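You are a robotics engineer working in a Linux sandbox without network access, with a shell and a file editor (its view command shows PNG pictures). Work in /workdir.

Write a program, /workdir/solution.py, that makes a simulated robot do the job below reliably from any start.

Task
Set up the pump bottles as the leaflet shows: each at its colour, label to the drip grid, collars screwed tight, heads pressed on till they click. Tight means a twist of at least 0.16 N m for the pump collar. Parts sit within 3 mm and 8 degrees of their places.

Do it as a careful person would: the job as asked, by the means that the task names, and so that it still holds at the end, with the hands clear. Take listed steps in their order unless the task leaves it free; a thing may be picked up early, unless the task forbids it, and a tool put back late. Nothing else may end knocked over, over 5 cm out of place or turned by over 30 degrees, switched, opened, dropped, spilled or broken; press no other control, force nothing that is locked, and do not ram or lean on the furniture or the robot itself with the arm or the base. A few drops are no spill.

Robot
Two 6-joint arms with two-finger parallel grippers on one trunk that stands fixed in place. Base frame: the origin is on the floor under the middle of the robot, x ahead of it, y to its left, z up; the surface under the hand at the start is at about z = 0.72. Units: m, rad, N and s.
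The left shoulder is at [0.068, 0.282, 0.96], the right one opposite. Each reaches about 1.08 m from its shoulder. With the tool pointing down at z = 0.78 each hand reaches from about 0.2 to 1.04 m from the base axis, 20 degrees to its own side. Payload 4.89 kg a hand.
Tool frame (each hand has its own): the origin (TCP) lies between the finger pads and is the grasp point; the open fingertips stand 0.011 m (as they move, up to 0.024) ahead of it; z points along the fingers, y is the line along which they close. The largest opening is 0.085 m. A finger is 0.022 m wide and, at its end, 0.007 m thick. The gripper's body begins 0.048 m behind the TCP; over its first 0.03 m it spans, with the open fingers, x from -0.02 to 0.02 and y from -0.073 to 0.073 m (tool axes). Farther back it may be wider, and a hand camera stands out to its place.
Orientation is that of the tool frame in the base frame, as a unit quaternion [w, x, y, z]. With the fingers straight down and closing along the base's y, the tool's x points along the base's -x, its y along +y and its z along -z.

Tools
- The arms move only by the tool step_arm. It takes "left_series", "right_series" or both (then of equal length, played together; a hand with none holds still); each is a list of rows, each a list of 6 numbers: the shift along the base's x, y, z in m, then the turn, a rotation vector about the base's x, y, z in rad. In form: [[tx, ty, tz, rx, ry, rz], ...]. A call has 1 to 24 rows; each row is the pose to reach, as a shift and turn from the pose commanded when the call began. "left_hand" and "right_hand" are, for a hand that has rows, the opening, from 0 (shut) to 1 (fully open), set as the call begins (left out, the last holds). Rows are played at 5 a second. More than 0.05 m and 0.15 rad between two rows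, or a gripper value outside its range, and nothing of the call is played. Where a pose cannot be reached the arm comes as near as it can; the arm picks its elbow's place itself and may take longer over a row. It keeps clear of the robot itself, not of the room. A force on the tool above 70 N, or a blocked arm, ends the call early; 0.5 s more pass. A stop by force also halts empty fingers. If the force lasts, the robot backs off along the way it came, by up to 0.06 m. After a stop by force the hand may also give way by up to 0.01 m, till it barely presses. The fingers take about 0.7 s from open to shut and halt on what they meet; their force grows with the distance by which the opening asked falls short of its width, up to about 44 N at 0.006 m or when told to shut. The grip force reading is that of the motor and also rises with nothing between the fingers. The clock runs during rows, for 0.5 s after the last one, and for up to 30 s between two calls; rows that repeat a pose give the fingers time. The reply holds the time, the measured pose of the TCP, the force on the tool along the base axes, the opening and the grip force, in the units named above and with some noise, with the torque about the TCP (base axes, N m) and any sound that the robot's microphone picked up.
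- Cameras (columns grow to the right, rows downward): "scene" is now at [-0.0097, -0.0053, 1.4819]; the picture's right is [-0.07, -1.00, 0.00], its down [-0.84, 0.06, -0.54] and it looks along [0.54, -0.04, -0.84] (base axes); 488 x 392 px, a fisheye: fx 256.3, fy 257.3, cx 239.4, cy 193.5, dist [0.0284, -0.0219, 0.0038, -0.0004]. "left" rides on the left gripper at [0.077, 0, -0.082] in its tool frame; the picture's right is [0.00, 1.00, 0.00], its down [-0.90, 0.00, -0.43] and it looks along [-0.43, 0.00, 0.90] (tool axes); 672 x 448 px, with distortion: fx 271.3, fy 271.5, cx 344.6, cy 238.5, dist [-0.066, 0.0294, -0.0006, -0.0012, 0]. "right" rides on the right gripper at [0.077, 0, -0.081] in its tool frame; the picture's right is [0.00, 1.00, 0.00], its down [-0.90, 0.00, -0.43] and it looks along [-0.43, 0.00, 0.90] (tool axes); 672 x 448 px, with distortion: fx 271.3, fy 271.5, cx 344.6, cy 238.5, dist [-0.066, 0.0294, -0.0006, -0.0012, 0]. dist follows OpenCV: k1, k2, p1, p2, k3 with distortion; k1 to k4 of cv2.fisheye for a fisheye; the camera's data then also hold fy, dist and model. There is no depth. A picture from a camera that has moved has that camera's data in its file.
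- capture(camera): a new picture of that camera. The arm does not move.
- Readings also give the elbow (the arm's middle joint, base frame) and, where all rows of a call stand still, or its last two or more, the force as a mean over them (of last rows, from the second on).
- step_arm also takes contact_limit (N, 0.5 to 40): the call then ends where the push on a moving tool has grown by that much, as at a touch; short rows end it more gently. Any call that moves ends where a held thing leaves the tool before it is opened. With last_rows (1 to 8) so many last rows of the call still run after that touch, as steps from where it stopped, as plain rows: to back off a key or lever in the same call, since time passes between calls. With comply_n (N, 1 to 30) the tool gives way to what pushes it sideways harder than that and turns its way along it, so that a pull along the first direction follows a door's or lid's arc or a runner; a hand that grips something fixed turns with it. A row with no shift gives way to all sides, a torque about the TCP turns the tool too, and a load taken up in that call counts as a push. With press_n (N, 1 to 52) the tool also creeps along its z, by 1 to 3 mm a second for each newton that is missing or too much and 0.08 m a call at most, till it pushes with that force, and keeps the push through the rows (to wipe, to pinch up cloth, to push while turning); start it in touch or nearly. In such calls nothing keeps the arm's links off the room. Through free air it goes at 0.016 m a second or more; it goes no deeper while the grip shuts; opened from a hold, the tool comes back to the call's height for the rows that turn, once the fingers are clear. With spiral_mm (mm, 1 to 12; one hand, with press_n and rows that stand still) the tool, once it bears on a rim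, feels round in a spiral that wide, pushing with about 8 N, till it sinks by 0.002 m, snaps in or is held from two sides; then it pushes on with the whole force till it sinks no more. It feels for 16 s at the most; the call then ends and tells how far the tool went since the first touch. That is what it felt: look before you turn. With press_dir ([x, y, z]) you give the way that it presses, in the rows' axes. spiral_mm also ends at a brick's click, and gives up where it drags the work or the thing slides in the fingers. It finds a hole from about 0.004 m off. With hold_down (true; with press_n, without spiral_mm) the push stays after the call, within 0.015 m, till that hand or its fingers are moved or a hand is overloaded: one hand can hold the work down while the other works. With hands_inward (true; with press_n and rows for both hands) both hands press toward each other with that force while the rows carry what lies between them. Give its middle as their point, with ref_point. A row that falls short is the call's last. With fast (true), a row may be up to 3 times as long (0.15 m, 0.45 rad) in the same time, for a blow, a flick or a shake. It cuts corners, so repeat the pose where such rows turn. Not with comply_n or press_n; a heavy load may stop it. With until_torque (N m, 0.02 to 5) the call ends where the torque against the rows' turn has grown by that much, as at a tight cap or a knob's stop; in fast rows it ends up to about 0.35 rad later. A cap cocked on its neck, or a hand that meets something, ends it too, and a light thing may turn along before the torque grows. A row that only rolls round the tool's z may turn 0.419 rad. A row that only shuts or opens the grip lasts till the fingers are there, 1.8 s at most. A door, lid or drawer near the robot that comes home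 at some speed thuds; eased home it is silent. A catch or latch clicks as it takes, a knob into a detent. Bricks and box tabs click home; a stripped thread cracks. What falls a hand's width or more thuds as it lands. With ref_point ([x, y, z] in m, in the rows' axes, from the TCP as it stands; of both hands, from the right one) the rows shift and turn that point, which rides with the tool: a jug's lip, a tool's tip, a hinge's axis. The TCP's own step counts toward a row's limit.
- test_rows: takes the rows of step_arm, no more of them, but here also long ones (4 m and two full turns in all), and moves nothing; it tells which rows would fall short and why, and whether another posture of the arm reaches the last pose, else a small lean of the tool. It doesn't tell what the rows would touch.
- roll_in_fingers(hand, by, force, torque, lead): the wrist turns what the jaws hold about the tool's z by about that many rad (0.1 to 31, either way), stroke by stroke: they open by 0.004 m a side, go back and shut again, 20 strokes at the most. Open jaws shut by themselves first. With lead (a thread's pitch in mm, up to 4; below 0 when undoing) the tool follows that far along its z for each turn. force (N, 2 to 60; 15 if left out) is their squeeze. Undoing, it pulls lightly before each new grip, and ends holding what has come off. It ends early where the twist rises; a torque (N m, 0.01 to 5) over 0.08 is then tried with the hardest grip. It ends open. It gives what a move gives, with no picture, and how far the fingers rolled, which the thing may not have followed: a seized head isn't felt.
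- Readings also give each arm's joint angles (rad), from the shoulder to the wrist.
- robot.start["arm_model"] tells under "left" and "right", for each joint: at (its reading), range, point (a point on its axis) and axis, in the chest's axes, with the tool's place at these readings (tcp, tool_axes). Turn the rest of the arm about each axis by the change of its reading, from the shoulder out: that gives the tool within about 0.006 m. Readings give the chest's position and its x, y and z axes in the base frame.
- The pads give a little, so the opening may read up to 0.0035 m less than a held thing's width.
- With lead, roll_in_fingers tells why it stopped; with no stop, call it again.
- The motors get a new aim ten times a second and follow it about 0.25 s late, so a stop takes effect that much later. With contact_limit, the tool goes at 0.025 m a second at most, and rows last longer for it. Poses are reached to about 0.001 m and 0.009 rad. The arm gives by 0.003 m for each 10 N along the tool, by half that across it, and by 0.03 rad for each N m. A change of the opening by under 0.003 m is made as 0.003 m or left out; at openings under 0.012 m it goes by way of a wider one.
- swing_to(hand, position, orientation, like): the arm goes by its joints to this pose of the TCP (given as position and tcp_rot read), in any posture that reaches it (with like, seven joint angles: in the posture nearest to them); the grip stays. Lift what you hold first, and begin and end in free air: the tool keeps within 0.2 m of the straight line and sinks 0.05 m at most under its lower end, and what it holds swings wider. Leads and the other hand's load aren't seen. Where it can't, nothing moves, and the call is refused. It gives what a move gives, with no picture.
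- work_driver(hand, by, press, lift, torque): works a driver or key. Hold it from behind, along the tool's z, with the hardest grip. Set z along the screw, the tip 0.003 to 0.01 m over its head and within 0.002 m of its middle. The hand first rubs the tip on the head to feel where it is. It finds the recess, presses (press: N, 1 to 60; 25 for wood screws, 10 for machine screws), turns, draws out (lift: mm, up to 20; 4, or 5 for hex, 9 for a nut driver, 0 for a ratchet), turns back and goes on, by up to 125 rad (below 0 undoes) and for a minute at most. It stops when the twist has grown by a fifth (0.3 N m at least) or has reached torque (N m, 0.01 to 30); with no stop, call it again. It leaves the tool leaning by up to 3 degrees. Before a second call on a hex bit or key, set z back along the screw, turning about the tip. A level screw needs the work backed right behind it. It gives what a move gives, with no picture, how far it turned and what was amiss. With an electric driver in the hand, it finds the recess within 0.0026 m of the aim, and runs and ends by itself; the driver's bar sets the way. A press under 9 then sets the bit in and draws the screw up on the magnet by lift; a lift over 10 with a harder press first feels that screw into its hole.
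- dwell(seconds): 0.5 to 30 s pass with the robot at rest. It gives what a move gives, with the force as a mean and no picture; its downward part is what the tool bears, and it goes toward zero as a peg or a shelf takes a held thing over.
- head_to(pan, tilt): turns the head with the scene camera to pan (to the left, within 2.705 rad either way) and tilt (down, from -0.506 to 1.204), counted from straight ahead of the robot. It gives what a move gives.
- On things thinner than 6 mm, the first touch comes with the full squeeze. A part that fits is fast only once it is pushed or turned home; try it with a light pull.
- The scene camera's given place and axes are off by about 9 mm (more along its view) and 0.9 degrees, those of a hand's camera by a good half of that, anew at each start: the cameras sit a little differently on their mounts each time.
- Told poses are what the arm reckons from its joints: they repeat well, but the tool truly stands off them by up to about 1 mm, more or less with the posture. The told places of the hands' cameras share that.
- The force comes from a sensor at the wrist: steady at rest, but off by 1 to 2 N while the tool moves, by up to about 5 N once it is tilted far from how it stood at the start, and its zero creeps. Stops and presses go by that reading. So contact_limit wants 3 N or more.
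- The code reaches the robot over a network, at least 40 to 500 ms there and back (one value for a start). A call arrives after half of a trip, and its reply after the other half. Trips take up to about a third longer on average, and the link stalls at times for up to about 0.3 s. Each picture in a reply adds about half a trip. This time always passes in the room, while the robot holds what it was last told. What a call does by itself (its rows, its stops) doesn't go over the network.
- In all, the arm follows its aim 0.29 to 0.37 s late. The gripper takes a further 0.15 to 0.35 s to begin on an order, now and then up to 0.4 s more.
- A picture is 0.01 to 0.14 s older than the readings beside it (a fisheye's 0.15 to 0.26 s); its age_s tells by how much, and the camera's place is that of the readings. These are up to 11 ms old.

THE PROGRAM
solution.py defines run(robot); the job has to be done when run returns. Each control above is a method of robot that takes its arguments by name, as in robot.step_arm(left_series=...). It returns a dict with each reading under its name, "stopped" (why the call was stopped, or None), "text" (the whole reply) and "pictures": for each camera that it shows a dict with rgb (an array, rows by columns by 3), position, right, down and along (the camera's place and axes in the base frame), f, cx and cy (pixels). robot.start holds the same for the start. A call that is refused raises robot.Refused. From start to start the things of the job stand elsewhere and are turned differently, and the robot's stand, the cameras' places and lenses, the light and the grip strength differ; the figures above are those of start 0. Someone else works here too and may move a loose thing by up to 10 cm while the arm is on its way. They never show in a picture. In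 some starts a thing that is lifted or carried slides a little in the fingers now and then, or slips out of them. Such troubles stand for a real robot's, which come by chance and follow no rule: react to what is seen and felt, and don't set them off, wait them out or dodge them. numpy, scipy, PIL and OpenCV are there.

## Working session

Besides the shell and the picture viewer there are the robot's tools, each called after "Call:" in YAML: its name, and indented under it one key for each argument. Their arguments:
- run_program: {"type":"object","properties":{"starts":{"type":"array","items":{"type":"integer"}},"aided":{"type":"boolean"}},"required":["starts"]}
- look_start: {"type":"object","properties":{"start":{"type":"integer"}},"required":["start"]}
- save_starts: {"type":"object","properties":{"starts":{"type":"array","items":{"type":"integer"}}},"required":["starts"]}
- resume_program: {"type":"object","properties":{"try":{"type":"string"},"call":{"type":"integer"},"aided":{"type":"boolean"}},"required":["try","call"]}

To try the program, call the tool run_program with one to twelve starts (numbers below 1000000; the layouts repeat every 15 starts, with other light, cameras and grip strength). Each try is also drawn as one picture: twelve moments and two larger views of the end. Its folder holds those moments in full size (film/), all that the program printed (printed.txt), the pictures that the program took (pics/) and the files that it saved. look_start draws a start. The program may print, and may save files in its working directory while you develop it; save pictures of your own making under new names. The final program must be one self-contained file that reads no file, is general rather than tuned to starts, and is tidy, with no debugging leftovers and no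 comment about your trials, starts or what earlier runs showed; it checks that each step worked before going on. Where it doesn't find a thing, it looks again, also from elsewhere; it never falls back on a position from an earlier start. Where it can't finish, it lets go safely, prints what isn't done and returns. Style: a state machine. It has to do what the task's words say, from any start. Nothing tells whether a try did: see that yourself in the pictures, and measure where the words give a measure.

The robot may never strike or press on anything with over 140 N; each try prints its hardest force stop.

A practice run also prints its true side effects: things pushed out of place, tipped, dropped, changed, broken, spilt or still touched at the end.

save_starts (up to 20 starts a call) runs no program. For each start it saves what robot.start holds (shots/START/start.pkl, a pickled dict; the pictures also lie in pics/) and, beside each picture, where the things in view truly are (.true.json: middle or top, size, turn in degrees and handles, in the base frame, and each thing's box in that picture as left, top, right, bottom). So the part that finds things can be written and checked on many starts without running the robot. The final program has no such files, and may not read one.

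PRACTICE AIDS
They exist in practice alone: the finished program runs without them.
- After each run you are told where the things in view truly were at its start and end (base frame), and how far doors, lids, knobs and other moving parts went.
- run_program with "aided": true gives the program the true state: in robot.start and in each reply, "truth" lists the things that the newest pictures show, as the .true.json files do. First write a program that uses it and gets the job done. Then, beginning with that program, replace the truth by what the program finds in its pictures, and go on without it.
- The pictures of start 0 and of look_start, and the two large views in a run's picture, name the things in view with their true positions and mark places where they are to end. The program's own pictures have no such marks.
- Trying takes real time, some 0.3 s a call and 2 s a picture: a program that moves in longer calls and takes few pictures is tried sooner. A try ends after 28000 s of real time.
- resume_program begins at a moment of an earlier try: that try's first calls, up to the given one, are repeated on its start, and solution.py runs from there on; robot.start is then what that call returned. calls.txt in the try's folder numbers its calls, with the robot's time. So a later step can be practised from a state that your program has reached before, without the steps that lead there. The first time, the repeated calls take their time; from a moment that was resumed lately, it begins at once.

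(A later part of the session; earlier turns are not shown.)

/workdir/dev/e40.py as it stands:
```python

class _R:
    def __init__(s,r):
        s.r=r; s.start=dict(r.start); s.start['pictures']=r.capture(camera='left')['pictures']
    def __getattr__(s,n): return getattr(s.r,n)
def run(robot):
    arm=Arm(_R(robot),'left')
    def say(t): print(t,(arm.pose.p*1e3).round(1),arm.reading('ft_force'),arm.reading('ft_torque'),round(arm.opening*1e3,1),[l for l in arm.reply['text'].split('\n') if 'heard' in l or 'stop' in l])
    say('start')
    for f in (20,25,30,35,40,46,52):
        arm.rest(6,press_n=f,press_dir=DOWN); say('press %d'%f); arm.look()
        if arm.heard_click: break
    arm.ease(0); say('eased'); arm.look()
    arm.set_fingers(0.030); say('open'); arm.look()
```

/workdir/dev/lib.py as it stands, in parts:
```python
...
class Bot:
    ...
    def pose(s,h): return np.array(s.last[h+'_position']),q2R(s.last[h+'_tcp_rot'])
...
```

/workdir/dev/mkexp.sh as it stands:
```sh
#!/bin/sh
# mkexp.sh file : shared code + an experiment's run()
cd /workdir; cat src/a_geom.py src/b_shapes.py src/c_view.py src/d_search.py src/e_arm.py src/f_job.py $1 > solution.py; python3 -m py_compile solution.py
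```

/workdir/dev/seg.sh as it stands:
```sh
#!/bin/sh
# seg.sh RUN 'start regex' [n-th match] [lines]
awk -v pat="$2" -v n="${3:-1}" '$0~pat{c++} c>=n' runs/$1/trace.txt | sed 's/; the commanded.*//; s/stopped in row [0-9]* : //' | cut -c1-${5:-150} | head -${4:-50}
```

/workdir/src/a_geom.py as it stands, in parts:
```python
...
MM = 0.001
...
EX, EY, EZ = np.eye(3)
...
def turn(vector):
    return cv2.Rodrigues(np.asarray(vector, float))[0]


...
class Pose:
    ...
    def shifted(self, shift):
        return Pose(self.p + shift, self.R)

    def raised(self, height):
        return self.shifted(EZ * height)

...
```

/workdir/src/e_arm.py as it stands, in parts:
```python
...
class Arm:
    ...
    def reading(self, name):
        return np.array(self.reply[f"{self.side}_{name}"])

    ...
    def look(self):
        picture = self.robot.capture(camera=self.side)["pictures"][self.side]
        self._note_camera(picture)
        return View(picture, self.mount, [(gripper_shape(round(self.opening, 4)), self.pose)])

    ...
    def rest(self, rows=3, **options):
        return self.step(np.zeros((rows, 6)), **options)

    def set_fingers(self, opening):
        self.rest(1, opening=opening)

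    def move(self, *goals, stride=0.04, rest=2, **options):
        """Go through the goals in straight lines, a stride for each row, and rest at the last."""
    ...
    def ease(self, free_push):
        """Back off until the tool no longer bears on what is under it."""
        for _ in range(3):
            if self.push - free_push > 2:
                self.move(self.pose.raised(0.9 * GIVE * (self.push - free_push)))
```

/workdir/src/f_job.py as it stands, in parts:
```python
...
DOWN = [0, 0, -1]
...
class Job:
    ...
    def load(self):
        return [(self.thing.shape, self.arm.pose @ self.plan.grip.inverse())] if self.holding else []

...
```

```bash
cd /workdir; dev/seg.sh 024_start26 'TIGHTEN 1 collar tight on the orange' 1 44 120 | tail -21; dev/seg.sh 024_start26 'SEAT 1 head clicked onto the orange' 1 32 120 | grep "#"; echo; dev/seg.sh 024_start23 'PRESS 1 head clicked onto the teal' 1 14 120 | grep "#"; ls shots/0 shots/0/*
```

```text
  #246 t562 r24  until=0.08 [792.1 102.5 861. ] j0.14 F [0.0, -0.1, 3.1] Tz 0.01 o31.1 
  #247 t567 r24  until=0.08 [791.5 102.5 860.4] j-0.76 F [0.7, 0.9, 3.1] Tz 0.03 o31.1 
  #248 t569 r24  until=0.08 [791.9 102.5 860.4] j-0.81 F [0.5, 0.3, 0.9] Tz 0.00 o31.1 the torque grew by the amount ask
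  #249 t570 r1 o=0  [791.9 102.5 860.5] j-0.81 F [0.8, 0.7, 0.6] Tz 0.00 o31.1 
  #250 t572 r3   [792.  102.5 860.3] j-0.81 F [-0.6, 1.1, 5.9] Tz -0.02 o31.1 
  #251 t573 r3   [792.  102.6 860.3] j-0.82 F [-0.9, 1.2, 6.1] Tz 0.09 o31.1 
  #252 t575 r3   [791.7 102.7 860.3] j-0.84 F [-1.3, 1.1, 6.4] Tz 0.10 o31.1 
  #253 t576 r3   [791.4 102.8 860.3] j-0.86 F [-0.8, 1.0, 6.7] Tz 0.18 o31.1 
  #254 t578 r3   [791.6 102.7 860.3] j-0.86 F [-1.5, 1.6, 8.3] Tz 0.20 o31.1 
  #255 t579 r3   [791.5 102.8 860.3] j-0.88 F [-0.8, 1.5, 5.9] Tz 0.22 o31.1 
  #256 t580 r3   [791.8 102.8 860.3] j-0.89 F [-2.5, 1.3, 6.5] Tz 0.24 o31.1 
  #257 t582 r3   [791.6 102.9 860.3] j-0.90 F [-1.2, 1.2, 6.3] Tz 0.26 o31.1 
  #258 t583 r3   [791.9 102.5 860.3] j-0.91 F [-2.6, 1.4, 6.3] Tz 0.32 o31.1 
  #259 t585 r3   [791.6 102.5 860.3] j-0.92 F [-0.5, 1.0, 2.9] Tz 0.21 o31.1 
  #260 t586 r3   [791.5 102.6 860.3] j-0.92 F [0.2, 0.9, 0.8] Tz 0.18 o31.1 
  #261 t588 r1 o=42  [792.7 102.7 860.4] j-0.92 F [0.9, 0.4, 0.3] Tz 0.01 o42.5 
VERIFY 2 collar tight on the orange bottle
  #262 t589 r3   [792.4 102.7 900.2] j-0.92 F [1.1, 0.7, -0.5] Tz 0.00 o42.5 
  #263 t591 r5 o=85  [791.4 102.5 925.3] j-0.83 F [1.1, 0.5, 0.2] Tz 0.01 o85.1 
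  #264 look
    fit STAND+8 d [-0.2  0.1  0. ] [ 0.  0. -0.] n 1303 s 0.76
  #365 t808 r3   [791.4 101.9 912.9] j-0.82 F [0.2, 0.2, 0.1] Tz 0.02 o20.9 
  #366 look
  #367 t812 r4   [792.3 102.4 905.7] j-0.82 F [0.5, -0.1, 0.1] Tz 0.02 o20.9 
  #368 t814 r10  conta=4 [792.2 102.4 900.7] j-0.82 F [0.1, 0.3, 0.4] Tz 0.01 o20.9 touch
  #369 t816 r6  press=12 [792.2 102.5 899.3] j-0.82 F [-1.7, 1.0, 10.8] Tz 0.01 o20.9 
  #370 t818 r6  press=20 [792.5 102.1 897.5] j-0.82 F [-3.0, 1.3, 19.6] Tz 0.01 o20.9 
  #371 t820 r3   [792.6 102.2 897.6] j-0.82 F [-0.1, 0.4, 2.8] Tz 0.01 o20.9 
  #372 t821 r3   [792.5 102.2 897.7] j-0.82 F [0.5, -0.1, 0.8] Tz 0.02 o20.9 
  #373 t823 r1 o=30  [792.5 102.2 897.7] j-0.82 F [0.3, 0.1, 0.3] Tz 0.02 o29.5 
  #374 t824 r3   [792.3 102.4 936.7] j-0.82 F [0.2, -0.2, -0.2] Tz 0.01 o30.1 
  #375 t826 r5 o=85  [792.  103.4 933.4] j-0.84 F [0.0, 0.0, 0.0] Tz 0.02 o85.1 
  #376 look
  #377 t830 r1   [792.  102.4 937.4] j-0.83 F [0.2, 0.1, -0.1] Tz 0.00 o85.1 
  #378 t833 r6 o=0  [791.7 102.6 918.2] j-0.83 F [0.2, 0.6, 0.0] Tz 0.02 o0.0 
  #379 t835 r8  conta=4 [791.4 102.7 912.5] j-0.83 F [0.2, 0.2, 1.0] Tz 0.03 o0.0 touch
  #380 t837 r6  press=20 [791.8 102.6 909.2] j-0.83 F [-1.6, 1.0, 17.0] Tz 0.02 o0.0 heard: snap
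  #381 t838 r3   [792.  102.6 909.3] j-0.83 F [-0.2, 0.4, 3.2] Tz 0.01 o0.0 
  #382 t840 r3   [792.  102.7 909.4] j-0.83 F [0.0, 0.1, 0.4] Tz 0.02 o0.0 
  #383 t841 r3   [792.  102.5 949.1] j-0.83 F [0.0, 0.4, -0.3] Tz 0.00 o0.0 
  #384 t844 r5 o=85  [792.1 102.5 934.2] j-0.83 F [0.4, 0.1, -0.3] Tz 0.03 o85.1 

  #385 t913 r1   [714.9 191.2 936.9] j-0.06 F [-0.2, 0.0, -0.2] Tz 0.02 o84.8 
  #386 t915 r6 o=0  [714.7 190.9 918.1] j-0.06 F [0.1, 0.6, 0.5] Tz 0.02 o0.0 
  #387 t917 r8  conta=4 [715.2 190.9 913.1] j-0.06 F [-0.2, 0.5, 1.1] Tz 0.04 o0.0 touch
  #388 t919 r6  press=20 [715.5 190.9 912.6] j-0.06 F [-1.9, 0.8, 20.0] Tz 0.03 o0.0 
  #389 t921 r6  press=30 [715.7 190.7 907.9] j-0.06 F [-2.8, 0.6, 28.1] Tz 0.02 o0.0 heard: snap
  #390 t923 r3   [715.2 191.5 908.4] j-0.06 F [0.2, -0.9, 5.2] Tz 0.02 o0.0 
  #391 t924 r3   [714.5 191.1 908.6] j-0.06 F [0.3, 0.3, 0.8] Tz 0.02 o0.0 
  #392 t926 r3   [714.4 191.2 947.8] j-0.06 F [0.2, -0.1, -0.2] Tz -0.01 o0.0 
  #393 t929 r5 o=85  [714.9 192.1 924.2] j-0.06 F [0.0, 0.2, -0.1] Tz 0.02 o85.2 
  #394 look
shots/0/start.pkl

shots/0:
pics
start.pkl

shots/0/pics:
000_left.json
000_left.png
000_left.true.json
000_right.json
000_right.png
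000_right.true.json
000_scene.json
000_scene.png
000_scene.true.json
```

```bash
cd /workdir; python3 -c "
import json;d=json.load(open('shots/0/pics/000_left.true.json'));print(json.dumps(d)[:700])"; cat > solution.py <<'E'
def run(robot):
    r=robot.capture(camera='left')
    for t in r['truth']:
        if any(k in str(t) for k in ('collar','bottle')): print({k:v for k,v in t.items() if 'box' not in k and 'size' not in k})
E
grep -n "look" runs/024_start23/trace.txt | sed -n '$p'; grep -n "^SURVEY 1 head" -B3 runs/024_start23/trace.txt | cut -c1-100; grep "^SURVEY 1 head" -A2 runs/024_start23/trace.txt | cut -c1-100
```

```text
{"time_s": 0.0, "things": [{"name": "bamboo bottle stand", "centre": [0.717, 0.12, 0.74], "size": [0.234, 0.138, 0.04], "yaw": -105.0, "tilt": 0, "foot_top_z": [0.72, 0.76], "box": [106, 193, 298, 329]}, {"name": "teal bottle", "centre": [1.03, 0.301, 0.781], "size": [0.045, 0.045, 0.114], "yaw": -129.0, "tilt": 0, "foot_top_z": [0.724, 0.838], "box": [319, 391, 356, 457]}, {"name": "pump insert", "centre": [0.604, -0.129, 0.786], "size": [0.024, 0.024, 0.115], "yaw": -134.0, "tilt": 0, "foot_top_z": [0.729, 0.844], "box": [-22, 182, -11, 188]}, {"name": "orange bottle", "centre": [0.984, 0.244, 0.781], "size": [0.045, 0.045, 0.114], "yaw": -129.0, "tilt": 0, "foot_top_z": [0.724, 0.838], "b
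1057:  #570 look
756-    fit BOTTLE+2 d [ 0.  -0.2  0. ] [ 0.   0.  -0.4] n 147 s 0.70
757-    exam HEAD d [-0.  -0.  -0.1] [ 0.  -0.   0.4] n 85 s 0.94
758-CHOOSE 1 head clicked onto the orange bottle
759:SURVEY 1 head clicked onto the orange bottle
SURVEY 1 head clicked onto the orange bottle
  #427 t1007 r16 o=85  [ 637.7  470.8 1079.9] j-0.24 F [0.3, -0.2, -0.1] Tz 0.00 o85.2 
  #428 look
```

Call:
resume_program:
  try: "024_start23"
  call: 393
  aided: true

```text
start 23: the program ran to its end; ended at 929 s after 1 calls; force stops 0; side effects: none; picture: runs/030_start23/film.png
truly, at the start (base frame, m): bamboo bottle stand middle [0.669, 0.125, 0.74], turned -101.0 degrees; teal bottle middle [0.995, 0.269, 0.781], turned -129.0 degrees; pump insert middle [0.6, -0.139, 0.786], turned -137.0 degrees; orange bottle middle [0.949, 0.212, 0.781], turned -129.0 degrees; pump insert middle [0.552, -0.183, 0.786], turned -137.0 degrees; purple bottle middle [1.04, 0.325, 0.781], turned -129.0 degrees; pump insert middle [0.504, -0.227, 0.786], turned -137.0 degrees; drip grid middle [0.901, 0.344, 0.731], turned -129.0 degrees; pump collar middle [0.541, -0.07, 0.732], turned -137.0 degrees; pump head middle [0.486, -0.012, 0.733], turned -137.0 degrees; pump collar middle [0.514, -0.129, 0.732], turned -79.0 degrees; pump head middle [0.437, -0.058, 0.733], turned -137.0 degrees; pump collar middle [0.441, -0.163, 0.732], turned -137.0 degrees; pump head middle [0.387, -0.105, 0.733], turned -137.0 degrees; pump parts tray middle [0.494, -0.12, 0.766], turned -137.0 degrees; pump bottle leaflet middle [0.954, -0.082, 0.853], turned -131.0 degrees
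truly, at the end (base frame, m): bamboo bottle stand middle [0.669, 0.125, 0.74], turned -102.0 degrees; teal bottle middle [0.715, 0.192, 0.789], turned -101.0 degrees; pump insert middle [0.715, 0.191, 0.819], turned -110.0 degrees; orange bottle middle [0.7, 0.118, 0.789], turned -103.0 degrees; pump insert middle [0.7, 0.118, 0.819], turned -106.0 degrees; purple bottle middle [0.685, 0.045, 0.789], turned -103.0 degrees; pump insert middle [0.685, 0.045, 0.819], turned -105.0 degrees; drip grid middle [0.626, 0.133, 0.739], turned -102.0 degrees; pump collar middle [0.715, 0.192, 0.843], turned -111.0 degrees; pump head middle [0.646, 0.297, 0.729], turned -87.0 degrees; pump collar middle [0.685, 0.045, 0.842], turned -53.0 degrees; pump head middle [0.705, 0.193, 0.877], turned -101.0 degrees; pump collar middle [0.7, 0.118, 0.842], turned -112.0 degrees; pump head middle [0.387, -0.105, 0.733], turned -137.0 degrees; empty bottle tray middle [0.948, 0.306, 0.728], turned -129.0 degrees; pump bottle leaflet middle [0.954, -0.082, 0.853], turned -131.0 degrees
{'name': 'bamboo bottle stand', 'centre': [0.669, 0.125, 0.74], 'yaw': -102.0, 'tilt': 0, 'foot_top_z': [0.72, 0.76]}
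{'name': 'teal bottle', 'centre': [0.715, 0.192, 0.789], 'yaw': -101.0, 'tilt': 0, 'foot_top_z': [0.732, 0.846]}
{'name': 'orange bottle', 'centre': [0.7, 0.118, 0.789], 'yaw': -103.0, 'tilt': 0, 'foot_top_z': [0.732, 0.846]}
{'name': 'purple bottle', 'centre': [0.685, 0.045, 0.789], 'yaw': -103.0, 'tilt': 0, 'foot_top_z': [0.732, 0.846]}
{'name': 'pump collar', 'centre': [0.715, 0.192, 0.843], 'yaw': -111.0, 'tilt': 0, 'foot_top_z': [0.834, 0.851]}
{'name': 'pump collar', 'centre': [0.685, 0.045, 0.842], 'yaw': -53.0, 'tilt': 0, 'foot_top_z': [0.834, 0.851]}
{'name': 'pump collar', 'centre': [0.7, 0.118, 0.842], 'yaw': -112.0, 'tilt': 0, 'foot_top_z': [0.834, 0.851]}
{'name': 'empty bottle tray', 'centre': [0.948, 0.306, 0.728], 'yaw': -129.0, 'tilt': 0, 'foot_top_z': [0.72, 0.736]}
{'name': 'pump bottle leaflet', 'centre': [0.954, -0.082, 0.853], 'yaw': -131.0, 'tilt': 0, 'foot_top_z': [0.72, 0.985]}
```

```bash
cd /workdir; cat > solution.py <<'E'
def run(robot):
    pass
E
```

```text
(no output)
```

Call:
resume_program:
  try: "024_start23"
  call: 344

```text
start 23: the program ran to its end; ended at 807 s after 0 calls; force stops 0; side effects: pb head0 is still touched; picture: runs/031_start23/film.png
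truly, at the start (base frame, m): bamboo bottle stand middle [0.669, 0.125, 0.74], turned -101.0 degrees; teal bottle middle [0.995, 0.269, 0.781], turned -129.0 degrees; pump insert middle [0.6, -0.139, 0.786], turned -137.0 degrees; orange bottle middle [0.949, 0.212, 0.781], turned -129.0 degrees; pump insert middle [0.552, -0.183, 0.786], turned -137.0 degrees; purple bottle middle [1.04, 0.325, 0.781], turned -129.0 degrees; pump insert middle [0.504, -0.227, 0.786], turned -137.0 degrees; drip grid middle [0.901, 0.344, 0.731], turned -129.0 degrees; pump collar middle [0.541, -0.07, 0.732], turned -137.0 degrees; pump head middle [0.486, -0.012, 0.733], turned -137.0 degrees; pump collar middle [0.514, -0.129, 0.732], turned -79.0 degrees; pump head middle [0.437, -0.058, 0.733], turned -137.0 degrees; pump collar middle [0.441, -0.163, 0.732], turned -137.0 degrees; pump head middle [0.387, -0.105, 0.733], turned -137.0 degrees; pump parts tray middle [0.494, -0.12, 0.766], turned -137.0 degrees; pump bottle leaflet middle [0.954, -0.082, 0.853], turned -131.0 degrees
truly, at the end (base frame, m): bamboo bottle stand middle [0.669, 0.125, 0.74], turned -101.0 degrees; teal bottle middle [0.715, 0.192, 0.789], turned -103.0 degrees; pump insert middle [0.715, 0.192, 0.819], turned -119.0 degrees; orange bottle middle [0.7, 0.118, 0.789], turned -103.0 degrees; pump insert middle [0.7, 0.118, 0.819], turned -106.0 degrees; purple bottle middle [0.685, 0.045, 0.789], turned -103.0 degrees; pump insert middle [0.685, 0.045, 0.819], turned -105.0 degrees; drip grid middle [0.626, 0.133, 0.739], turned -102.0 degrees; pump collar middle [0.715, 0.192, 0.842], turned -126.0 degrees; pump head middle [0.706, 0.194, 0.884], turned -101.0 degrees; pump collar middle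 [0.685, 0.045, 0.842], turned -53.0 degrees; pump head middle [0.437, -0.058, 0.733], turned -137.0 degrees; pump collar middle [0.7, 0.118, 0.842], turned -112.0 degrees; pump head middle [0.387, -0.105, 0.733], turned -137.0 degrees; empty bottle tray middle [0.948, 0.306, 0.728], turned -129.0 degrees; pump bottle leaflet middle [0.954, -0.082, 0.853], turned -131.0 degrees
```

Call:
resume_program:
  try: "024_start23"
  call: 204

```text
start 23: the program ran to its end; ended at 477 s after 0 calls; force stops 0; side effects: none; picture: runs/032_start23/film.png
truly, at the start (base frame, m): bamboo bottle stand middle [0.669, 0.125, 0.74], turned -101.0 degrees; teal bottle middle [0.995, 0.269, 0.781], turned -129.0 degrees; pump insert middle [0.6, -0.139, 0.786], turned -137.0 degrees; orange bottle middle [0.949, 0.212, 0.781], turned -129.0 degrees; pump insert middle [0.552, -0.183, 0.786], turned -137.0 degrees; purple bottle middle [1.04, 0.325, 0.781], turned -129.0 degrees; pump insert middle [0.504, -0.227, 0.786], turned -137.0 degrees; drip grid middle [0.901, 0.344, 0.731], turned -129.0 degrees; pump collar middle [0.541, -0.07, 0.732], turned -137.0 degrees; pump head middle [0.486, -0.012, 0.733], turned -137.0 degrees; pump collar middle [0.514, -0.129, 0.732], turned -79.0 degrees; pump head middle [0.437, -0.058, 0.733], turned -137.0 degrees; pump collar middle [0.441, -0.163, 0.732], turned -137.0 degrees; pump head middle [0.387, -0.105, 0.733], turned -137.0 degrees; pump parts tray middle [0.494, -0.12, 0.766], turned -137.0 degrees; pump bottle leaflet middle [0.954, -0.082, 0.853], turned -131.0 degrees
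truly, at the end (base frame, m): bamboo bottle stand middle [0.669, 0.125, 0.74], turned -101.0 degrees; teal bottle middle [0.715, 0.192, 0.789], turned -103.0 degrees; pump insert middle [0.715, 0.192, 0.819], turned -119.0 degrees; orange bottle middle [0.7, 0.118, 0.789], turned -102.0 degrees; purple bottle middle [0.685, 0.045, 0.789], turned -102.0 degrees; pump insert middle [0.686, 0.044, 0.819], turned -104.0 degrees; drip grid middle [0.626, 0.133, 0.739], turned -102.0 degrees; pump collar middle [0.715, 0.192, 0.842], turned -126.0 degrees; pump head middle [0.486, -0.012, 0.733], turned -137.0 degrees; pump collar middle [0.514, -0.129, 0.732], turned -79.0 degrees; pump head middle [0.437, -0.058, 0.733], turned -137.0 degrees; pump collar middle [0.441, -0.163, 0.732], turned -137.0 degrees; pump head middle [0.387, -0.105, 0.733], turned -137.0 degrees; empty bottle tray middle [0.948, 0.306, 0.728], turned -129.0 degrees; pump bottle leaflet middle [0.954, -0.082, 0.853], turned -131.0 degrees; pump parts tray middle [0.494, -0.12, 0.766], turned -137.0 degrees
```

Call:
resume_program:
  try: "024_start23"
  call: 386

```text
start 23: the program ran to its end; ended at 915 s after 0 calls; force stops 0; side effects: none; picture: runs/033_start23/film.png
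truly, at the start (base frame, m): bamboo bottle stand middle [0.669, 0.125, 0.74], turned -101.0 degrees; teal bottle middle [0.995, 0.269, 0.781], turned -129.0 degrees; pump insert middle [0.6, -0.139, 0.786], turned -137.0 degrees; orange bottle middle [0.949, 0.212, 0.781], turned -129.0 degrees; pump insert middle [0.552, -0.183, 0.786], turned -137.0 degrees; purple bottle middle [1.04, 0.325, 0.781], turned -129.0 degrees; pump insert middle [0.504, -0.227, 0.786], turned -137.0 degrees; drip grid middle [0.901, 0.344, 0.731], turned -129.0 degrees; pump collar middle [0.541, -0.07, 0.732], turned -137.0 degrees; pump head middle [0.486, -0.012, 0.733], turned -137.0 degrees; pump collar middle [0.514, -0.129, 0.732], turned -79.0 degrees; pump head middle [0.437, -0.058, 0.733], turned -137.0 degrees; pump collar middle [0.441, -0.163, 0.732], turned -137.0 degrees; pump head middle [0.387, -0.105, 0.733], turned -137.0 degrees; pump parts tray middle [0.494, -0.12, 0.766], turned -137.0 degrees; pump bottle leaflet middle [0.954, -0.082, 0.853], turned -131.0 degrees
truly, at the end (base frame, m): bamboo bottle stand middle [0.669, 0.125, 0.74], turned -102.0 degrees; teal bottle middle [0.715, 0.192, 0.789], turned -101.0 degrees; pump insert middle [0.714, 0.191, 0.819], turned -110.0 degrees; orange bottle middle [0.7, 0.118, 0.789], turned -103.0 degrees; pump insert middle [0.7, 0.118, 0.819], turned -106.0 degrees; purple bottle middle [0.685, 0.045, 0.789], turned -103.0 degrees; pump insert middle [0.685, 0.045, 0.819], turned -105.0 degrees; drip grid middle [0.626, 0.133, 0.739], turned -102.0 degrees; pump collar middle [0.715, 0.192, 0.843], turned -111.0 degrees; pump head middle [0.646, 0.297, 0.729], turned -87.0 degrees; pump collar middle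 [0.685, 0.045, 0.842], turned -53.0 degrees; pump collar middle [0.7, 0.118, 0.842], turned -112.0 degrees; pump head middle [0.387, -0.105, 0.733], turned -137.0 degrees; empty bottle tray middle [0.948, 0.306, 0.728], turned -129.0 degrees; pump bottle leaflet middle [0.954, -0.082, 0.853], turned -131.0 degrees; pump parts tray middle [0.494, -0.12, 0.766], turned -137.0 degrees
```

```bash
cd /workdir; python3 - <<'E'
s=open('dev/e40.py').read()
s=s[:s.index("    def say")]+"""    def say(t):
        r=robot.capture(camera='left'); T=[x for x in r['truth'] if np.hypot(x['centre'][0]-arm.pose.p[0],x['centre'][1]-arm.pose.p[1])<0.02]
        print(t,(arm.pose.p*1e3).round(1),arm.reading('ft_force'),arm.twist,[l for l in arm.reply['text'].split('\\n') if 'heard' in l],[(x['name'].split()[-1],x['yaw'],x['tilt'],x['centre'][2]) for x in T])
"""
open('dev/e43h.py','w').write(s)
open('dev/e43.py','w').write(s+"""    say('start')
    for f in (12,20): arm.rest(6,press_n=f,press_dir=DOWN); say('press %d'%f)
    arm.ease(0); say('eased')
    arm.set_fingers(0.03); say('open')
""")
E
dev/mkexp.sh dev/e43.py
```

```text
(no output)
```

Call:
resume_program:
  try: "024_start23"
  call: 344
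  aided: true

```text
start 23: the program ran to its end; ended at 817 s after 10 calls; force stops 0; side effects: none; picture: runs/034_start23/film.png
truly, at the start (base frame, m): bamboo bottle stand middle [0.669, 0.125, 0.74], turned -101.0 degrees; teal bottle middle [0.995, 0.269, 0.781], turned -129.0 degrees; pump insert middle [0.6, -0.139, 0.786], turned -137.0 degrees; orange bottle middle [0.949, 0.212, 0.781], turned -129.0 degrees; pump insert middle [0.552, -0.183, 0.786], turned -137.0 degrees; purple bottle middle [1.04, 0.325, 0.781], turned -129.0 degrees; pump insert middle [0.504, -0.227, 0.786], turned -137.0 degrees; drip grid middle [0.901, 0.344, 0.731], turned -129.0 degrees; pump collar middle [0.541, -0.07, 0.732], turned -137.0 degrees; pump head middle [0.486, -0.012, 0.733], turned -137.0 degrees; pump collar middle [0.514, -0.129, 0.732], turned -79.0 degrees; pump head middle [0.437, -0.058, 0.733], turned -137.0 degrees; pump collar middle [0.441, -0.163, 0.732], turned -137.0 degrees; pump head middle [0.387, -0.105, 0.733], turned -137.0 degrees; pump parts tray middle [0.494, -0.12, 0.766], turned -137.0 degrees; pump bottle leaflet middle [0.954, -0.082, 0.853], turned -131.0 degrees
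truly, at the end (base frame, m): bamboo bottle stand middle [0.669, 0.125, 0.74], turned -102.0 degrees; teal bottle middle [0.715, 0.191, 0.789], turned -102.0 degrees; pump insert middle [0.715, 0.191, 0.819], turned -118.0 degrees; orange bottle middle [0.7, 0.118, 0.789], turned -103.0 degrees; pump insert middle [0.7, 0.118, 0.819], turned -106.0 degrees; purple bottle middle [0.685, 0.045, 0.789], turned -103.0 degrees; pump insert middle [0.685, 0.045, 0.819], turned -105.0 degrees; drip grid middle [0.626, 0.133, 0.739], turned -102.0 degrees; pump collar middle [0.715, 0.191, 0.842], turned -125.0 degrees; pump head middle [0.598, 0.177, 0.728], turned -116.0 degrees; pump collar middle [0.685, 0.045, 0.842], turned -53.0 degrees; pump head middle [0.437, -0.058, 0.733], turned -137.0 degrees; pump collar middle [0.7, 0.118, 0.842], turned -112.0 degrees; pump head middle [0.387, -0.105, 0.733], turned -137.0 degrees; empty bottle tray middle [0.948, 0.306, 0.728], turned -129.0 degrees; pump bottle leaflet middle [0.954, -0.082, 0.853], turned -131.0 degrees
start [715.4 191.4 900.5] [-0.2  0.3  0.2] 0.04 [] [('bottle', -103.0, 0, 0.789), ('insert', -119.0, 0, 0.819), ('collar', -126.0, 0, 0.842), ('head', -101.0, 0, 0.884)]
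press 12 [716.4 191.  899.6] [-1.9  0.1 10.2] 0.07 [] [('bottle', -103.0, 0, 0.789), ('insert', -119.0, 0, 0.819), ('collar', -126.0, 0, 0.842), ('head', -101.0, 1, 0.883)]
press 20 [716.3 190.9 899.1] [-2.8  0.9 19.8] 0.05 [] [('bottle', -102.0, 0, 0.789), ('insert', -119.0, 0, 0.819), ('collar', -126.0, 0, 0.842), ('head', -101.0, 1, 0.882)]
eased [716.2 190.9 899.3] [-0.1 -0.2  1.1] 0.03 [] [('bottle', -102.0, 0, 0.789), ('insert', -118.0, 0, 0.819), ('collar', -125.0, 0, 0.842), ('head', -101.0, 0, 0.882)]
open [716.1 190.9 898.7] [-0.1  0.1  0. ] 0.02 ['heard: thud'] [('bottle', -102.0, 0, 0.789), ('insert', -118.0, 0, 0.819), ('collar', -125.0, 0, 0.842)]
```

Call:
resume_program:
  try: "024_start23"
  call: 376
  aided: true

```text
start 23: the program ran to its end; ended at 908 s after 11 calls; force stops 0; side effects: none; picture: runs/035_start23/film.png
truly, at the start (base frame, m): bamboo bottle stand middle [0.669, 0.125, 0.74], turned -101.0 degrees; teal bottle middle [0.995, 0.269, 0.781], turned -129.0 degrees; pump insert middle [0.6, -0.139, 0.786], turned -137.0 degrees; orange bottle middle [0.949, 0.212, 0.781], turned -129.0 degrees; pump insert middle [0.552, -0.183, 0.786], turned -137.0 degrees; purple bottle middle [1.04, 0.325, 0.781], turned -129.0 degrees; pump insert middle [0.504, -0.227, 0.786], turned -137.0 degrees; drip grid middle [0.901, 0.344, 0.731], turned -129.0 degrees; pump collar middle [0.541, -0.07, 0.732], turned -137.0 degrees; pump head middle [0.486, -0.012, 0.733], turned -137.0 degrees; pump collar middle [0.514, -0.129, 0.732], turned -79.0 degrees; pump head middle [0.437, -0.058, 0.733], turned -137.0 degrees; pump collar middle [0.441, -0.163, 0.732], turned -137.0 degrees; pump head middle [0.387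, -0.105, 0.733], turned -137.0 degrees; pump parts tray middle [0.494, -0.12, 0.766], turned -137.0 degrees; pump bottle leaflet middle [0.954, -0.082, 0.853], turned -131.0 degrees
truly, at the end (base frame, m): bamboo bottle stand middle [0.669, 0.125, 0.74], turned -102.0 degrees; teal bottle middle [0.715, 0.192, 0.789], turned -101.0 degrees; pump insert middle [0.714, 0.192, 0.819], turned -110.0 degrees; orange bottle middle [0.7, 0.118, 0.789], turned -103.0 degrees; pump insert middle [0.7, 0.118, 0.819], turned -106.0 degrees; purple bottle middle [0.685, 0.045, 0.789], turned -103.0 degrees; pump insert middle [0.685, 0.045, 0.819], turned -105.0 degrees; drip grid middle [0.626, 0.133, 0.739], turned -102.0 degrees; pump collar middle [0.715, 0.192, 0.843], turned -111.0 degrees; pump head middle [0.646, 0.297, 0.729], turned -87.0 degrees; pump collar middle [0.685, 0.045, 0.842], turned -53.0 degrees; pump head middle [0.705, 0.194, 0.882], turned -101.0 degrees; pump collar middle [0.7, 0.118, 0.842], turned -112.0 degrees; pump head middle [0.387, -0.105, 0.733], turned -137.0 degrees; empty bottle tray middle [0.948, 0.306, 0.728], turned -129.0 degrees; pump bottle leaflet middle [0.954, -0.082, 0.853], turned -131.0 degrees
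start [714.5 191.  900.4] [-0.3  0.5  0. ] 0.02 [] [('bottle', -101.0, 0, 0.789), ('insert', -110.0, 0, 0.82), ('collar', -111.0, 0, 0.843), ('head', -101.0, 0, 0.884)]
press 12 [714.8 190.8 899.3] [-0.7  0.2 11.9] 0.0 [] [('bottle', -101.0, 0, 0.789), ('insert', -110.0, 0, 0.819), ('collar', -111.0, 0, 0.842), ('head', -101.0, 0, 0.883)]
press 20 [714.7 191.  898.1] [-1.3 -0.6 19.6] 0.01 [] [('bottle', -101.0, 0, 0.789), ('insert', -110.0, 0, 0.819), ('collar', -111.0, 0, 0.842), ('head', -101.0, 1, 0.881)]
eased [714.2 191.7 899.4] [-0.1  0.   0.2] 0.02 [] [('bottle', -101.0, 0, 0.789), ('insert', -110.0, 0, 0.819), ('collar', -111.0, 0, 0.843), ('head', -101.0, 0, 0.882)]
open [714.2 191.7 898.4] [-0.1 -0.1  0.2] 0.02 [] [('bottle', -101.0, 0, 0.789), ('insert', -110.0, 0, 0.819), ('collar', -111.0, 0, 0.843), ('head', -101.0, 0, 0.882)]
```

```bash
cd /workdir; awk '/#349 /{c=1} c' runs/024_start23/trace.txt | grep "  #\|^[A-Z]" | head -34 | cut -c1-120; cat > solution.py <<'E'
def run(robot):
    pass
E
```

```text
  #349 t816 r1 o=30  [715.9 190.9 899.2] j-0.06 F [-0.4, 0.1, 0.2] Tz 0.05 o30.0 heard: thud
VERIFY 1 head clicked onto the teal bottle
  #350 t817 r3   [715.5 190.9 939.4] j-0.06 F [-0.4, 0.1, -0.3] Tz 0.02 o30.0 
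  #351 t820 r5 o=85  [715.1 191.9 924.8] j-0.06 F [0.1, 0.1, -0.2] Tz 0.02 o85.2 
  #352 look
  #353 t824 r10 o=85  [715.2 191.7 925.1] j0.63 F [-0.6, 0.1, 0.2] Tz 0.01 o85.2 
  #354 look
  #355 t831 r16 o=85  [715.1 191.1 924. ] j-0.75 F [-0.2, -0.1, -0.3] Tz 0.02 o85.2 
  #356 look
LOOK_AROUND 1 head clicked onto the teal bottle
  #357 t837 r12 o=85  [709.5 201.  935.7] j-1.76 F [-0.1, 0.0, -0.1] Tz 0.01 o85.2 
  #358 look
  #359 t842 r18 o=85  [700.1 194.3 936. ] j-0.01 F [0.0, 0.3, -0.1] Tz 0.00 o85.2 
  #360 look
  #361 t847 r20 o=85  [707.8 186.2 934.8] j1.76 F [-0.1, 0.0, 0.0] Tz 0.01 o84.8 
  #362 look
CHOOSE 2 head clicked onto the teal bottle
APPROACH 4 head clicked onto the teal bottle
  #363 t866 r24 o=30  [443.5 -65.7 926.1] j-0.14 F [-0.4, 0.0, 0.0] Tz 0.02 o29.6 
  #364 t868 r1 o=30  [443.6 -65.6 926.1] j-0.14 F [-0.3, -0.1, 0.1] Tz 0.02 o29.6 
  #365 look
GRASP 3 head clicked onto the teal bottle
  #366 t875 r21  conta=5 [442.6 -65.5 779.9] j-0.14 F [-0.6, 0.1, 0.3] Tz 0.03 o29.6 
  #367 look
  #368 t879 r10  conta=5 [442.8 -65.5 749.5] j-0.14 F [-0.4, 0.4, 0.0] Tz 0.03 o29.6 
  #369 t880 r1 o=0  [442.8 -65.5 749.6] j-0.14 F [-0.3, -0.1, -0.1] Tz 0.02 o20.8 
  #370 t882 r2   [442.6 -65.  774.5] j-0.14 F [-0.5, -0.2, -0.1] Tz 0.03 o20.8 
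CARRY 2 head clicked onto the teal bottle
  #371 t886 r17   [714.8 192.  927.4] j-0.06 F [-0.5, 0.2, -0.2] Tz 0.02 o20.8 
  #372 look
SEAT 2 head clicked onto the teal bottle
  #373 t890 r3   [714.4 191.9 913.5] j-0.06 F [-0.5, 0.1, 0.0] Tz 0.03 o20.8 
  #374 look
  #375 t894 r4   [714.2 191.  906.7] j-0.07 F [-0.4, 0.2, -0.1] Tz 0.03 o20.8 
```

Call:
resume_program:
  try: "024_start23"
  call: 351

```text
start 23: the program ran to its end; ended at 820 s after 0 calls; force stops 0; side effects: none; picture: runs/036_start23/film.png
truly, at the start (base frame, m): bamboo bottle stand middle [0.669, 0.125, 0.74], turned -101.0 degrees; teal bottle middle [0.995, 0.269, 0.781], turned -129.0 degrees; pump insert middle [0.6, -0.139, 0.786], turned -137.0 degrees; orange bottle middle [0.949, 0.212, 0.781], turned -129.0 degrees; pump insert middle [0.552, -0.183, 0.786], turned -137.0 degrees; purple bottle middle [1.04, 0.325, 0.781], turned -129.0 degrees; pump insert middle [0.504, -0.227, 0.786], turned -137.0 degrees; drip grid middle [0.901, 0.344, 0.731], turned -129.0 degrees; pump collar middle [0.541, -0.07, 0.732], turned -137.0 degrees; pump head middle [0.486, -0.012, 0.733], turned -137.0 degrees; pump collar middle [0.514, -0.129, 0.732], turned -79.0 degrees; pump head middle [0.437, -0.058, 0.733], turned -137.0 degrees; pump collar middle [0.441, -0.163, 0.732], turned -137.0 degrees; pump head middle [0.387, -0.105, 0.733], turned -137.0 degrees; pump parts tray middle [0.494, -0.12, 0.766], turned -137.0 degrees; pump bottle leaflet middle [0.954, -0.082, 0.853], turned -131.0 degrees
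truly, at the end (base frame, m): bamboo bottle stand middle [0.669, 0.125, 0.74], turned -102.0 degrees; teal bottle middle [0.715, 0.192, 0.789], turned -101.0 degrees; pump insert middle [0.715, 0.192, 0.819], turned -118.0 degrees; orange bottle middle [0.7, 0.118, 0.789], turned -103.0 degrees; pump insert middle [0.7, 0.118, 0.819], turned -106.0 degrees; purple bottle middle [0.685, 0.045, 0.789], turned -103.0 degrees; pump insert middle [0.685, 0.045, 0.819], turned -105.0 degrees; drip grid middle [0.626, 0.133, 0.739], turned -102.0 degrees; pump collar middle [0.715, 0.192, 0.842], turned -125.0 degrees; pump head middle [0.646, 0.297, 0.729], turned -87.0 degrees; pump collar middle [0.685, 0.045, 0.842], turned -53.0 degrees; pump head middle [0.437, -0.058, 0.733], turned -137.0 degrees; pump collar middle [0.7, 0.118, 0.842], turned -112.0 degrees; pump head middle [0.387, -0.105, 0.733], turned -137.0 degrees; empty bottle tray middle [0.948, 0.306, 0.728], turned -129.0 degrees; pump bottle leaflet middle [0.954, -0.082, 0.853], turned -131.0 degrees
```

```bash
cd /workdir; cat dev/e43h.py > dev/e44.py; cat >> dev/e44.py <<'E'
    say('start')
    z=arm.pose.p[2]
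    for k in range(4):
        arm.move(arm.pose.raised(0.8907-arm.pose.p[2]),stride=2*MM,contact_limit=4); say('touch')
        arm.move(arm.pose.raised(z-arm.pose.p[2])); say('up')
E
dev/mkexp.sh dev/e44.py
```

```text
(no output)
```

Call:
resume_program:
  try: "024_start23"
  call: 375
  aided: true

```text
start 23: the program ran to its end; ended at 913 s after 18 calls; force stops 0; side effects: pb head1 is still touched; picture: runs/037_start23/film.png
truly, at the start (base frame, m): bamboo bottle stand middle [0.669, 0.125, 0.74], turned -101.0 degrees; teal bottle middle [0.995, 0.269, 0.781], turned -129.0 degrees; pump insert middle [0.6, -0.139, 0.786], turned -137.0 degrees; orange bottle middle [0.949, 0.212, 0.781], turned -129.0 degrees; pump insert middle [0.552, -0.183, 0.786], turned -137.0 degrees; purple bottle middle [1.04, 0.325, 0.781], turned -129.0 degrees; pump insert middle [0.504, -0.227, 0.786], turned -137.0 degrees; drip grid middle [0.901, 0.344, 0.731], turned -129.0 degrees; pump collar middle [0.541, -0.07, 0.732], turned -137.0 degrees; pump head middle [0.486, -0.012, 0.733], turned -137.0 degrees; pump collar middle [0.514, -0.129, 0.732], turned -79.0 degrees; pump head middle [0.437, -0.058, 0.733], turned -137.0 degrees; pump collar middle [0.441, -0.163, 0.732], turned -137.0 degrees; pump head middle [0.387, -0.105, 0.733], turned -137.0 degrees; pump parts tray middle [0.494, -0.12, 0.766], turned -137.0 degrees; pump bottle leaflet middle [0.954, -0.082, 0.853], turned -131.0 degrees
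truly, at the end (base frame, m): bamboo bottle stand middle [0.669, 0.125, 0.74], turned -101.0 degrees; teal bottle middle [0.715, 0.192, 0.796], turned -101.0 degrees; pump insert middle [0.715, 0.191, 0.826], turned -117.0 degrees; orange bottle middle [0.7, 0.118, 0.789], turned -103.0 degrees; pump insert middle [0.7, 0.118, 0.819], turned -106.0 degrees; purple bottle middle [0.685, 0.045, 0.789], turned -103.0 degrees; pump insert middle [0.685, 0.045, 0.819], turned -105.0 degrees; drip grid middle [0.626, 0.133, 0.739], turned -102.0 degrees; pump collar middle [0.715, 0.191, 0.849], turned -124.0 degrees; pump head middle [0.646, 0.297, 0.729], turned -87.0 degrees; pump collar middle [0.685, 0.045, 0.842], turned -53.0 degrees; pump head middle [0.705, 0.193, 0.89], turned -101.0 degrees; pump collar middle [0.7, 0.118, 0.842], turned -112.0 degrees; pump head middle [0.387, -0.105, 0.733], turned -137.0 degrees; empty bottle tray middle [0.948, 0.306, 0.728], turned -129.0 degrees; pump bottle leaflet middle [0.954, -0.082, 0.853], turned -131.0 degrees
start [714.3 191.1 906.6] [-0.4  0.2 -0.1] 0.03 [] [('bottle', -101.0, 0, 0.789), ('insert', -118.0, 0, 0.819), ('collar', -125.0, 0, 0.842), ('head', -101.0, 0, 0.89)]
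touch [714.7 191.  900.2] [-0.1  0.5 -0.2] 0.04 [] [('bottle', -101.0, 0, 0.789), ('insert', -117.0, 0, 0.82), ('collar', -124.0, 0, 0.843), ('head', -101.0, 0, 0.884)]
up [714.7 191.  906.6] [-0.2  0.  -0.6] 0.0 [] [('bottle', -101.0, 0, 0.796), ('insert', -117.0, 0, 0.826), ('collar', -124.0, 0, 0.849), ('head', -101.0, 0, 0.89)]
touch [714.5 191.2 900.1] [-0.4  0.3  0.6] 0.03 [] [('bottle', -101.0, 0, 0.789), ('insert', -117.0, 0, 0.82), ('collar', -124.0, 0, 0.843), ('head', -101.0, 0, 0.883)]
up [714.5 191.2 906.6] [-0.7  0.  -0.4] 0.0 [] [('bottle', -101.0, 0, 0.795), ('insert', -117.0, 0, 0.825), ('collar', -124.0, 0, 0.848), ('head', -101.0, 0, 0.889)]
touch [714.7 191.1 900.1] [-0.1  0.6  0.8] 0.02 [] [('bottle', -101.0, 0, 0.789), ('insert', -117.0, 0, 0.819), ('collar', -124.0, 0, 0.842), ('head', -101.0, 0, 0.883)]
up [714.7 191.1 906.6] [-0.1 -0.2 -1. ] 0.01 [] [('bottle', -101.0, 0, 0.796), ('insert', -117.0, 0, 0.826), ('collar', -124.0, 0, 0.849), ('head', -101.0, 0, 0.89)]
touch [714.6 191.1 899.9] [-0.4  0.2  0.5] 0.02 [] [('bottle', -101.0, 0, 0.789), ('insert', -117.0, 0, 0.819), ('collar', -124.0, 0, 0.842), ('head', -101.0, 0, 0.883)]
up [714.6 191.1 906.6] [-0.1 -0.3 -0.8] 0.02 [] [('bottle', -101.0, 0, 0.796), ('insert', -117.0, 0, 0.826), ('collar', -124.0, 0, 0.849), ('head', -101.0, 0, 0.89)]
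```

```bash
cd /workdir; cat dev/e43h.py > dev/e44.py; cat >> dev/e44.py <<'E'
    def short(t):
        r=arm.reply; T={x['name'].split()[-1]:x['yaw'] for x in r['truth'] if np.hypot(x['centre'][0]-home.p[0],x['centre'][1]-home.p[1])<0.02}
        print(t,round(arm.pose.p[2]*1e3,1),T.get('bottle'),T.get('insert'),T.get('collar'),end=' | ')
    home=arm.pose; arm.look()
    for k in range(16):
        up=home.shifted(turn(EZ*k*0.9)@EX*0.0065); arm.move(up)
        arm.move(up.raised(-0.016),stride=(2+k//4)*MM,contact_limit=4); short('t')
        arm.move(up)
E
dev/mkexp.sh dev/e44.py
```

```text
(no output)
```

Call:
resume_program:
  try: "024_start23"
  call: 375
  aided: true

```text
start 23: the program ran to its end; ended at 969 s after 50 calls; force stops 0; side effects: pb head1 is still touched; picture: runs/038_start23/film.png
truly, at the start (base frame, m): bamboo bottle stand middle [0.669, 0.125, 0.74], turned -101.0 degrees; teal bottle middle [0.995, 0.269, 0.781], turned -129.0 degrees; pump insert middle [0.6, -0.139, 0.786], turned -137.0 degrees; orange bottle middle [0.949, 0.212, 0.781], turned -129.0 degrees; pump insert middle [0.552, -0.183, 0.786], turned -137.0 degrees; purple bottle middle [1.04, 0.325, 0.781], turned -129.0 degrees; pump insert middle [0.504, -0.227, 0.786], turned -137.0 degrees; drip grid middle [0.901, 0.344, 0.731], turned -129.0 degrees; pump collar middle [0.541, -0.07, 0.732], turned -137.0 degrees; pump head middle [0.486, -0.012, 0.733], turned -137.0 degrees; pump collar middle [0.514, -0.129, 0.732], turned -79.0 degrees; pump head middle [0.437, -0.058, 0.733], turned -137.0 degrees; pump collar middle [0.441, -0.163, 0.732], turned -137.0 degrees; pump head middle [0.387, -0.105, 0.733], turned -137.0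 degrees; pump parts tray middle [0.494, -0.12, 0.766], turned -137.0 degrees; pump bottle leaflet middle [0.954, -0.082, 0.853], turned -131.0 degrees
truly, at the end (base frame, m): bamboo bottle stand middle [0.669, 0.125, 0.74], turned -102.0 degrees; teal bottle middle [0.716, 0.192, 0.789], turned -102.0 degrees; pump insert middle [0.715, 0.192, 0.819], turned -118.0 degrees; orange bottle middle [0.7, 0.118, 0.789], turned -103.0 degrees; pump insert middle [0.7, 0.118, 0.819], turned -106.0 degrees; purple bottle middle [0.685, 0.045, 0.789], turned -103.0 degrees; pump insert middle [0.685, 0.045, 0.819], turned -105.0 degrees; drip grid middle [0.626, 0.133, 0.739], turned -102.0 degrees; pump collar middle [0.716, 0.192, 0.842], turned -125.0 degrees; pump head middle [0.646, 0.297, 0.729], turned -87.0 degrees; pump collar middle [0.685, 0.045, 0.842], turned -53.0 degrees; pump head middle [0.708, 0.199, 0.89], turned -101.0 degrees; pump collar middle [0.7, 0.118, 0.842], turned -112.0 degrees; pump head middle [0.387, -0.105, 0.733], turned -137.0 degrees; empty bottle tray middle [0.948, 0.306, 0.728], turned -129.0 degrees; pump bottle leaflet middle [0.954, -0.082, 0.853], turned -131.0 degrees
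t 902.3 -102.0 -118.0 -125.0 | t 902.3 -102.0 -118.0 -125.0 | t 902.6 -102.0 -118.0 -125.0 | t 902.3 -102.0 -118.0 -125.0 | t 902.3 -102.0 -118.0 -125.0 | t 902.5 -102.0 -118.0 -125.0 | t 902.4 -102.0 -118.0 -125.0 | t 902.5 -102.0 -118.0 -125.0 | t 902.3 -102.0 -118.0 -125.0 | t 902.2 -102.0 -118.0 -125.0 | t 902.3 -102.0 -118.0 -125.0 | t 902.4 -102.0 -118.0 -125.0 | t 902.2 -102.0 -118.0 -125.0 | t 902.4 -102.0 -118.0 -125.0 | t 902.1 -102.0 -118.0 -125.0 | t 902.2 -102.0 -118.0 -125.0 |
```

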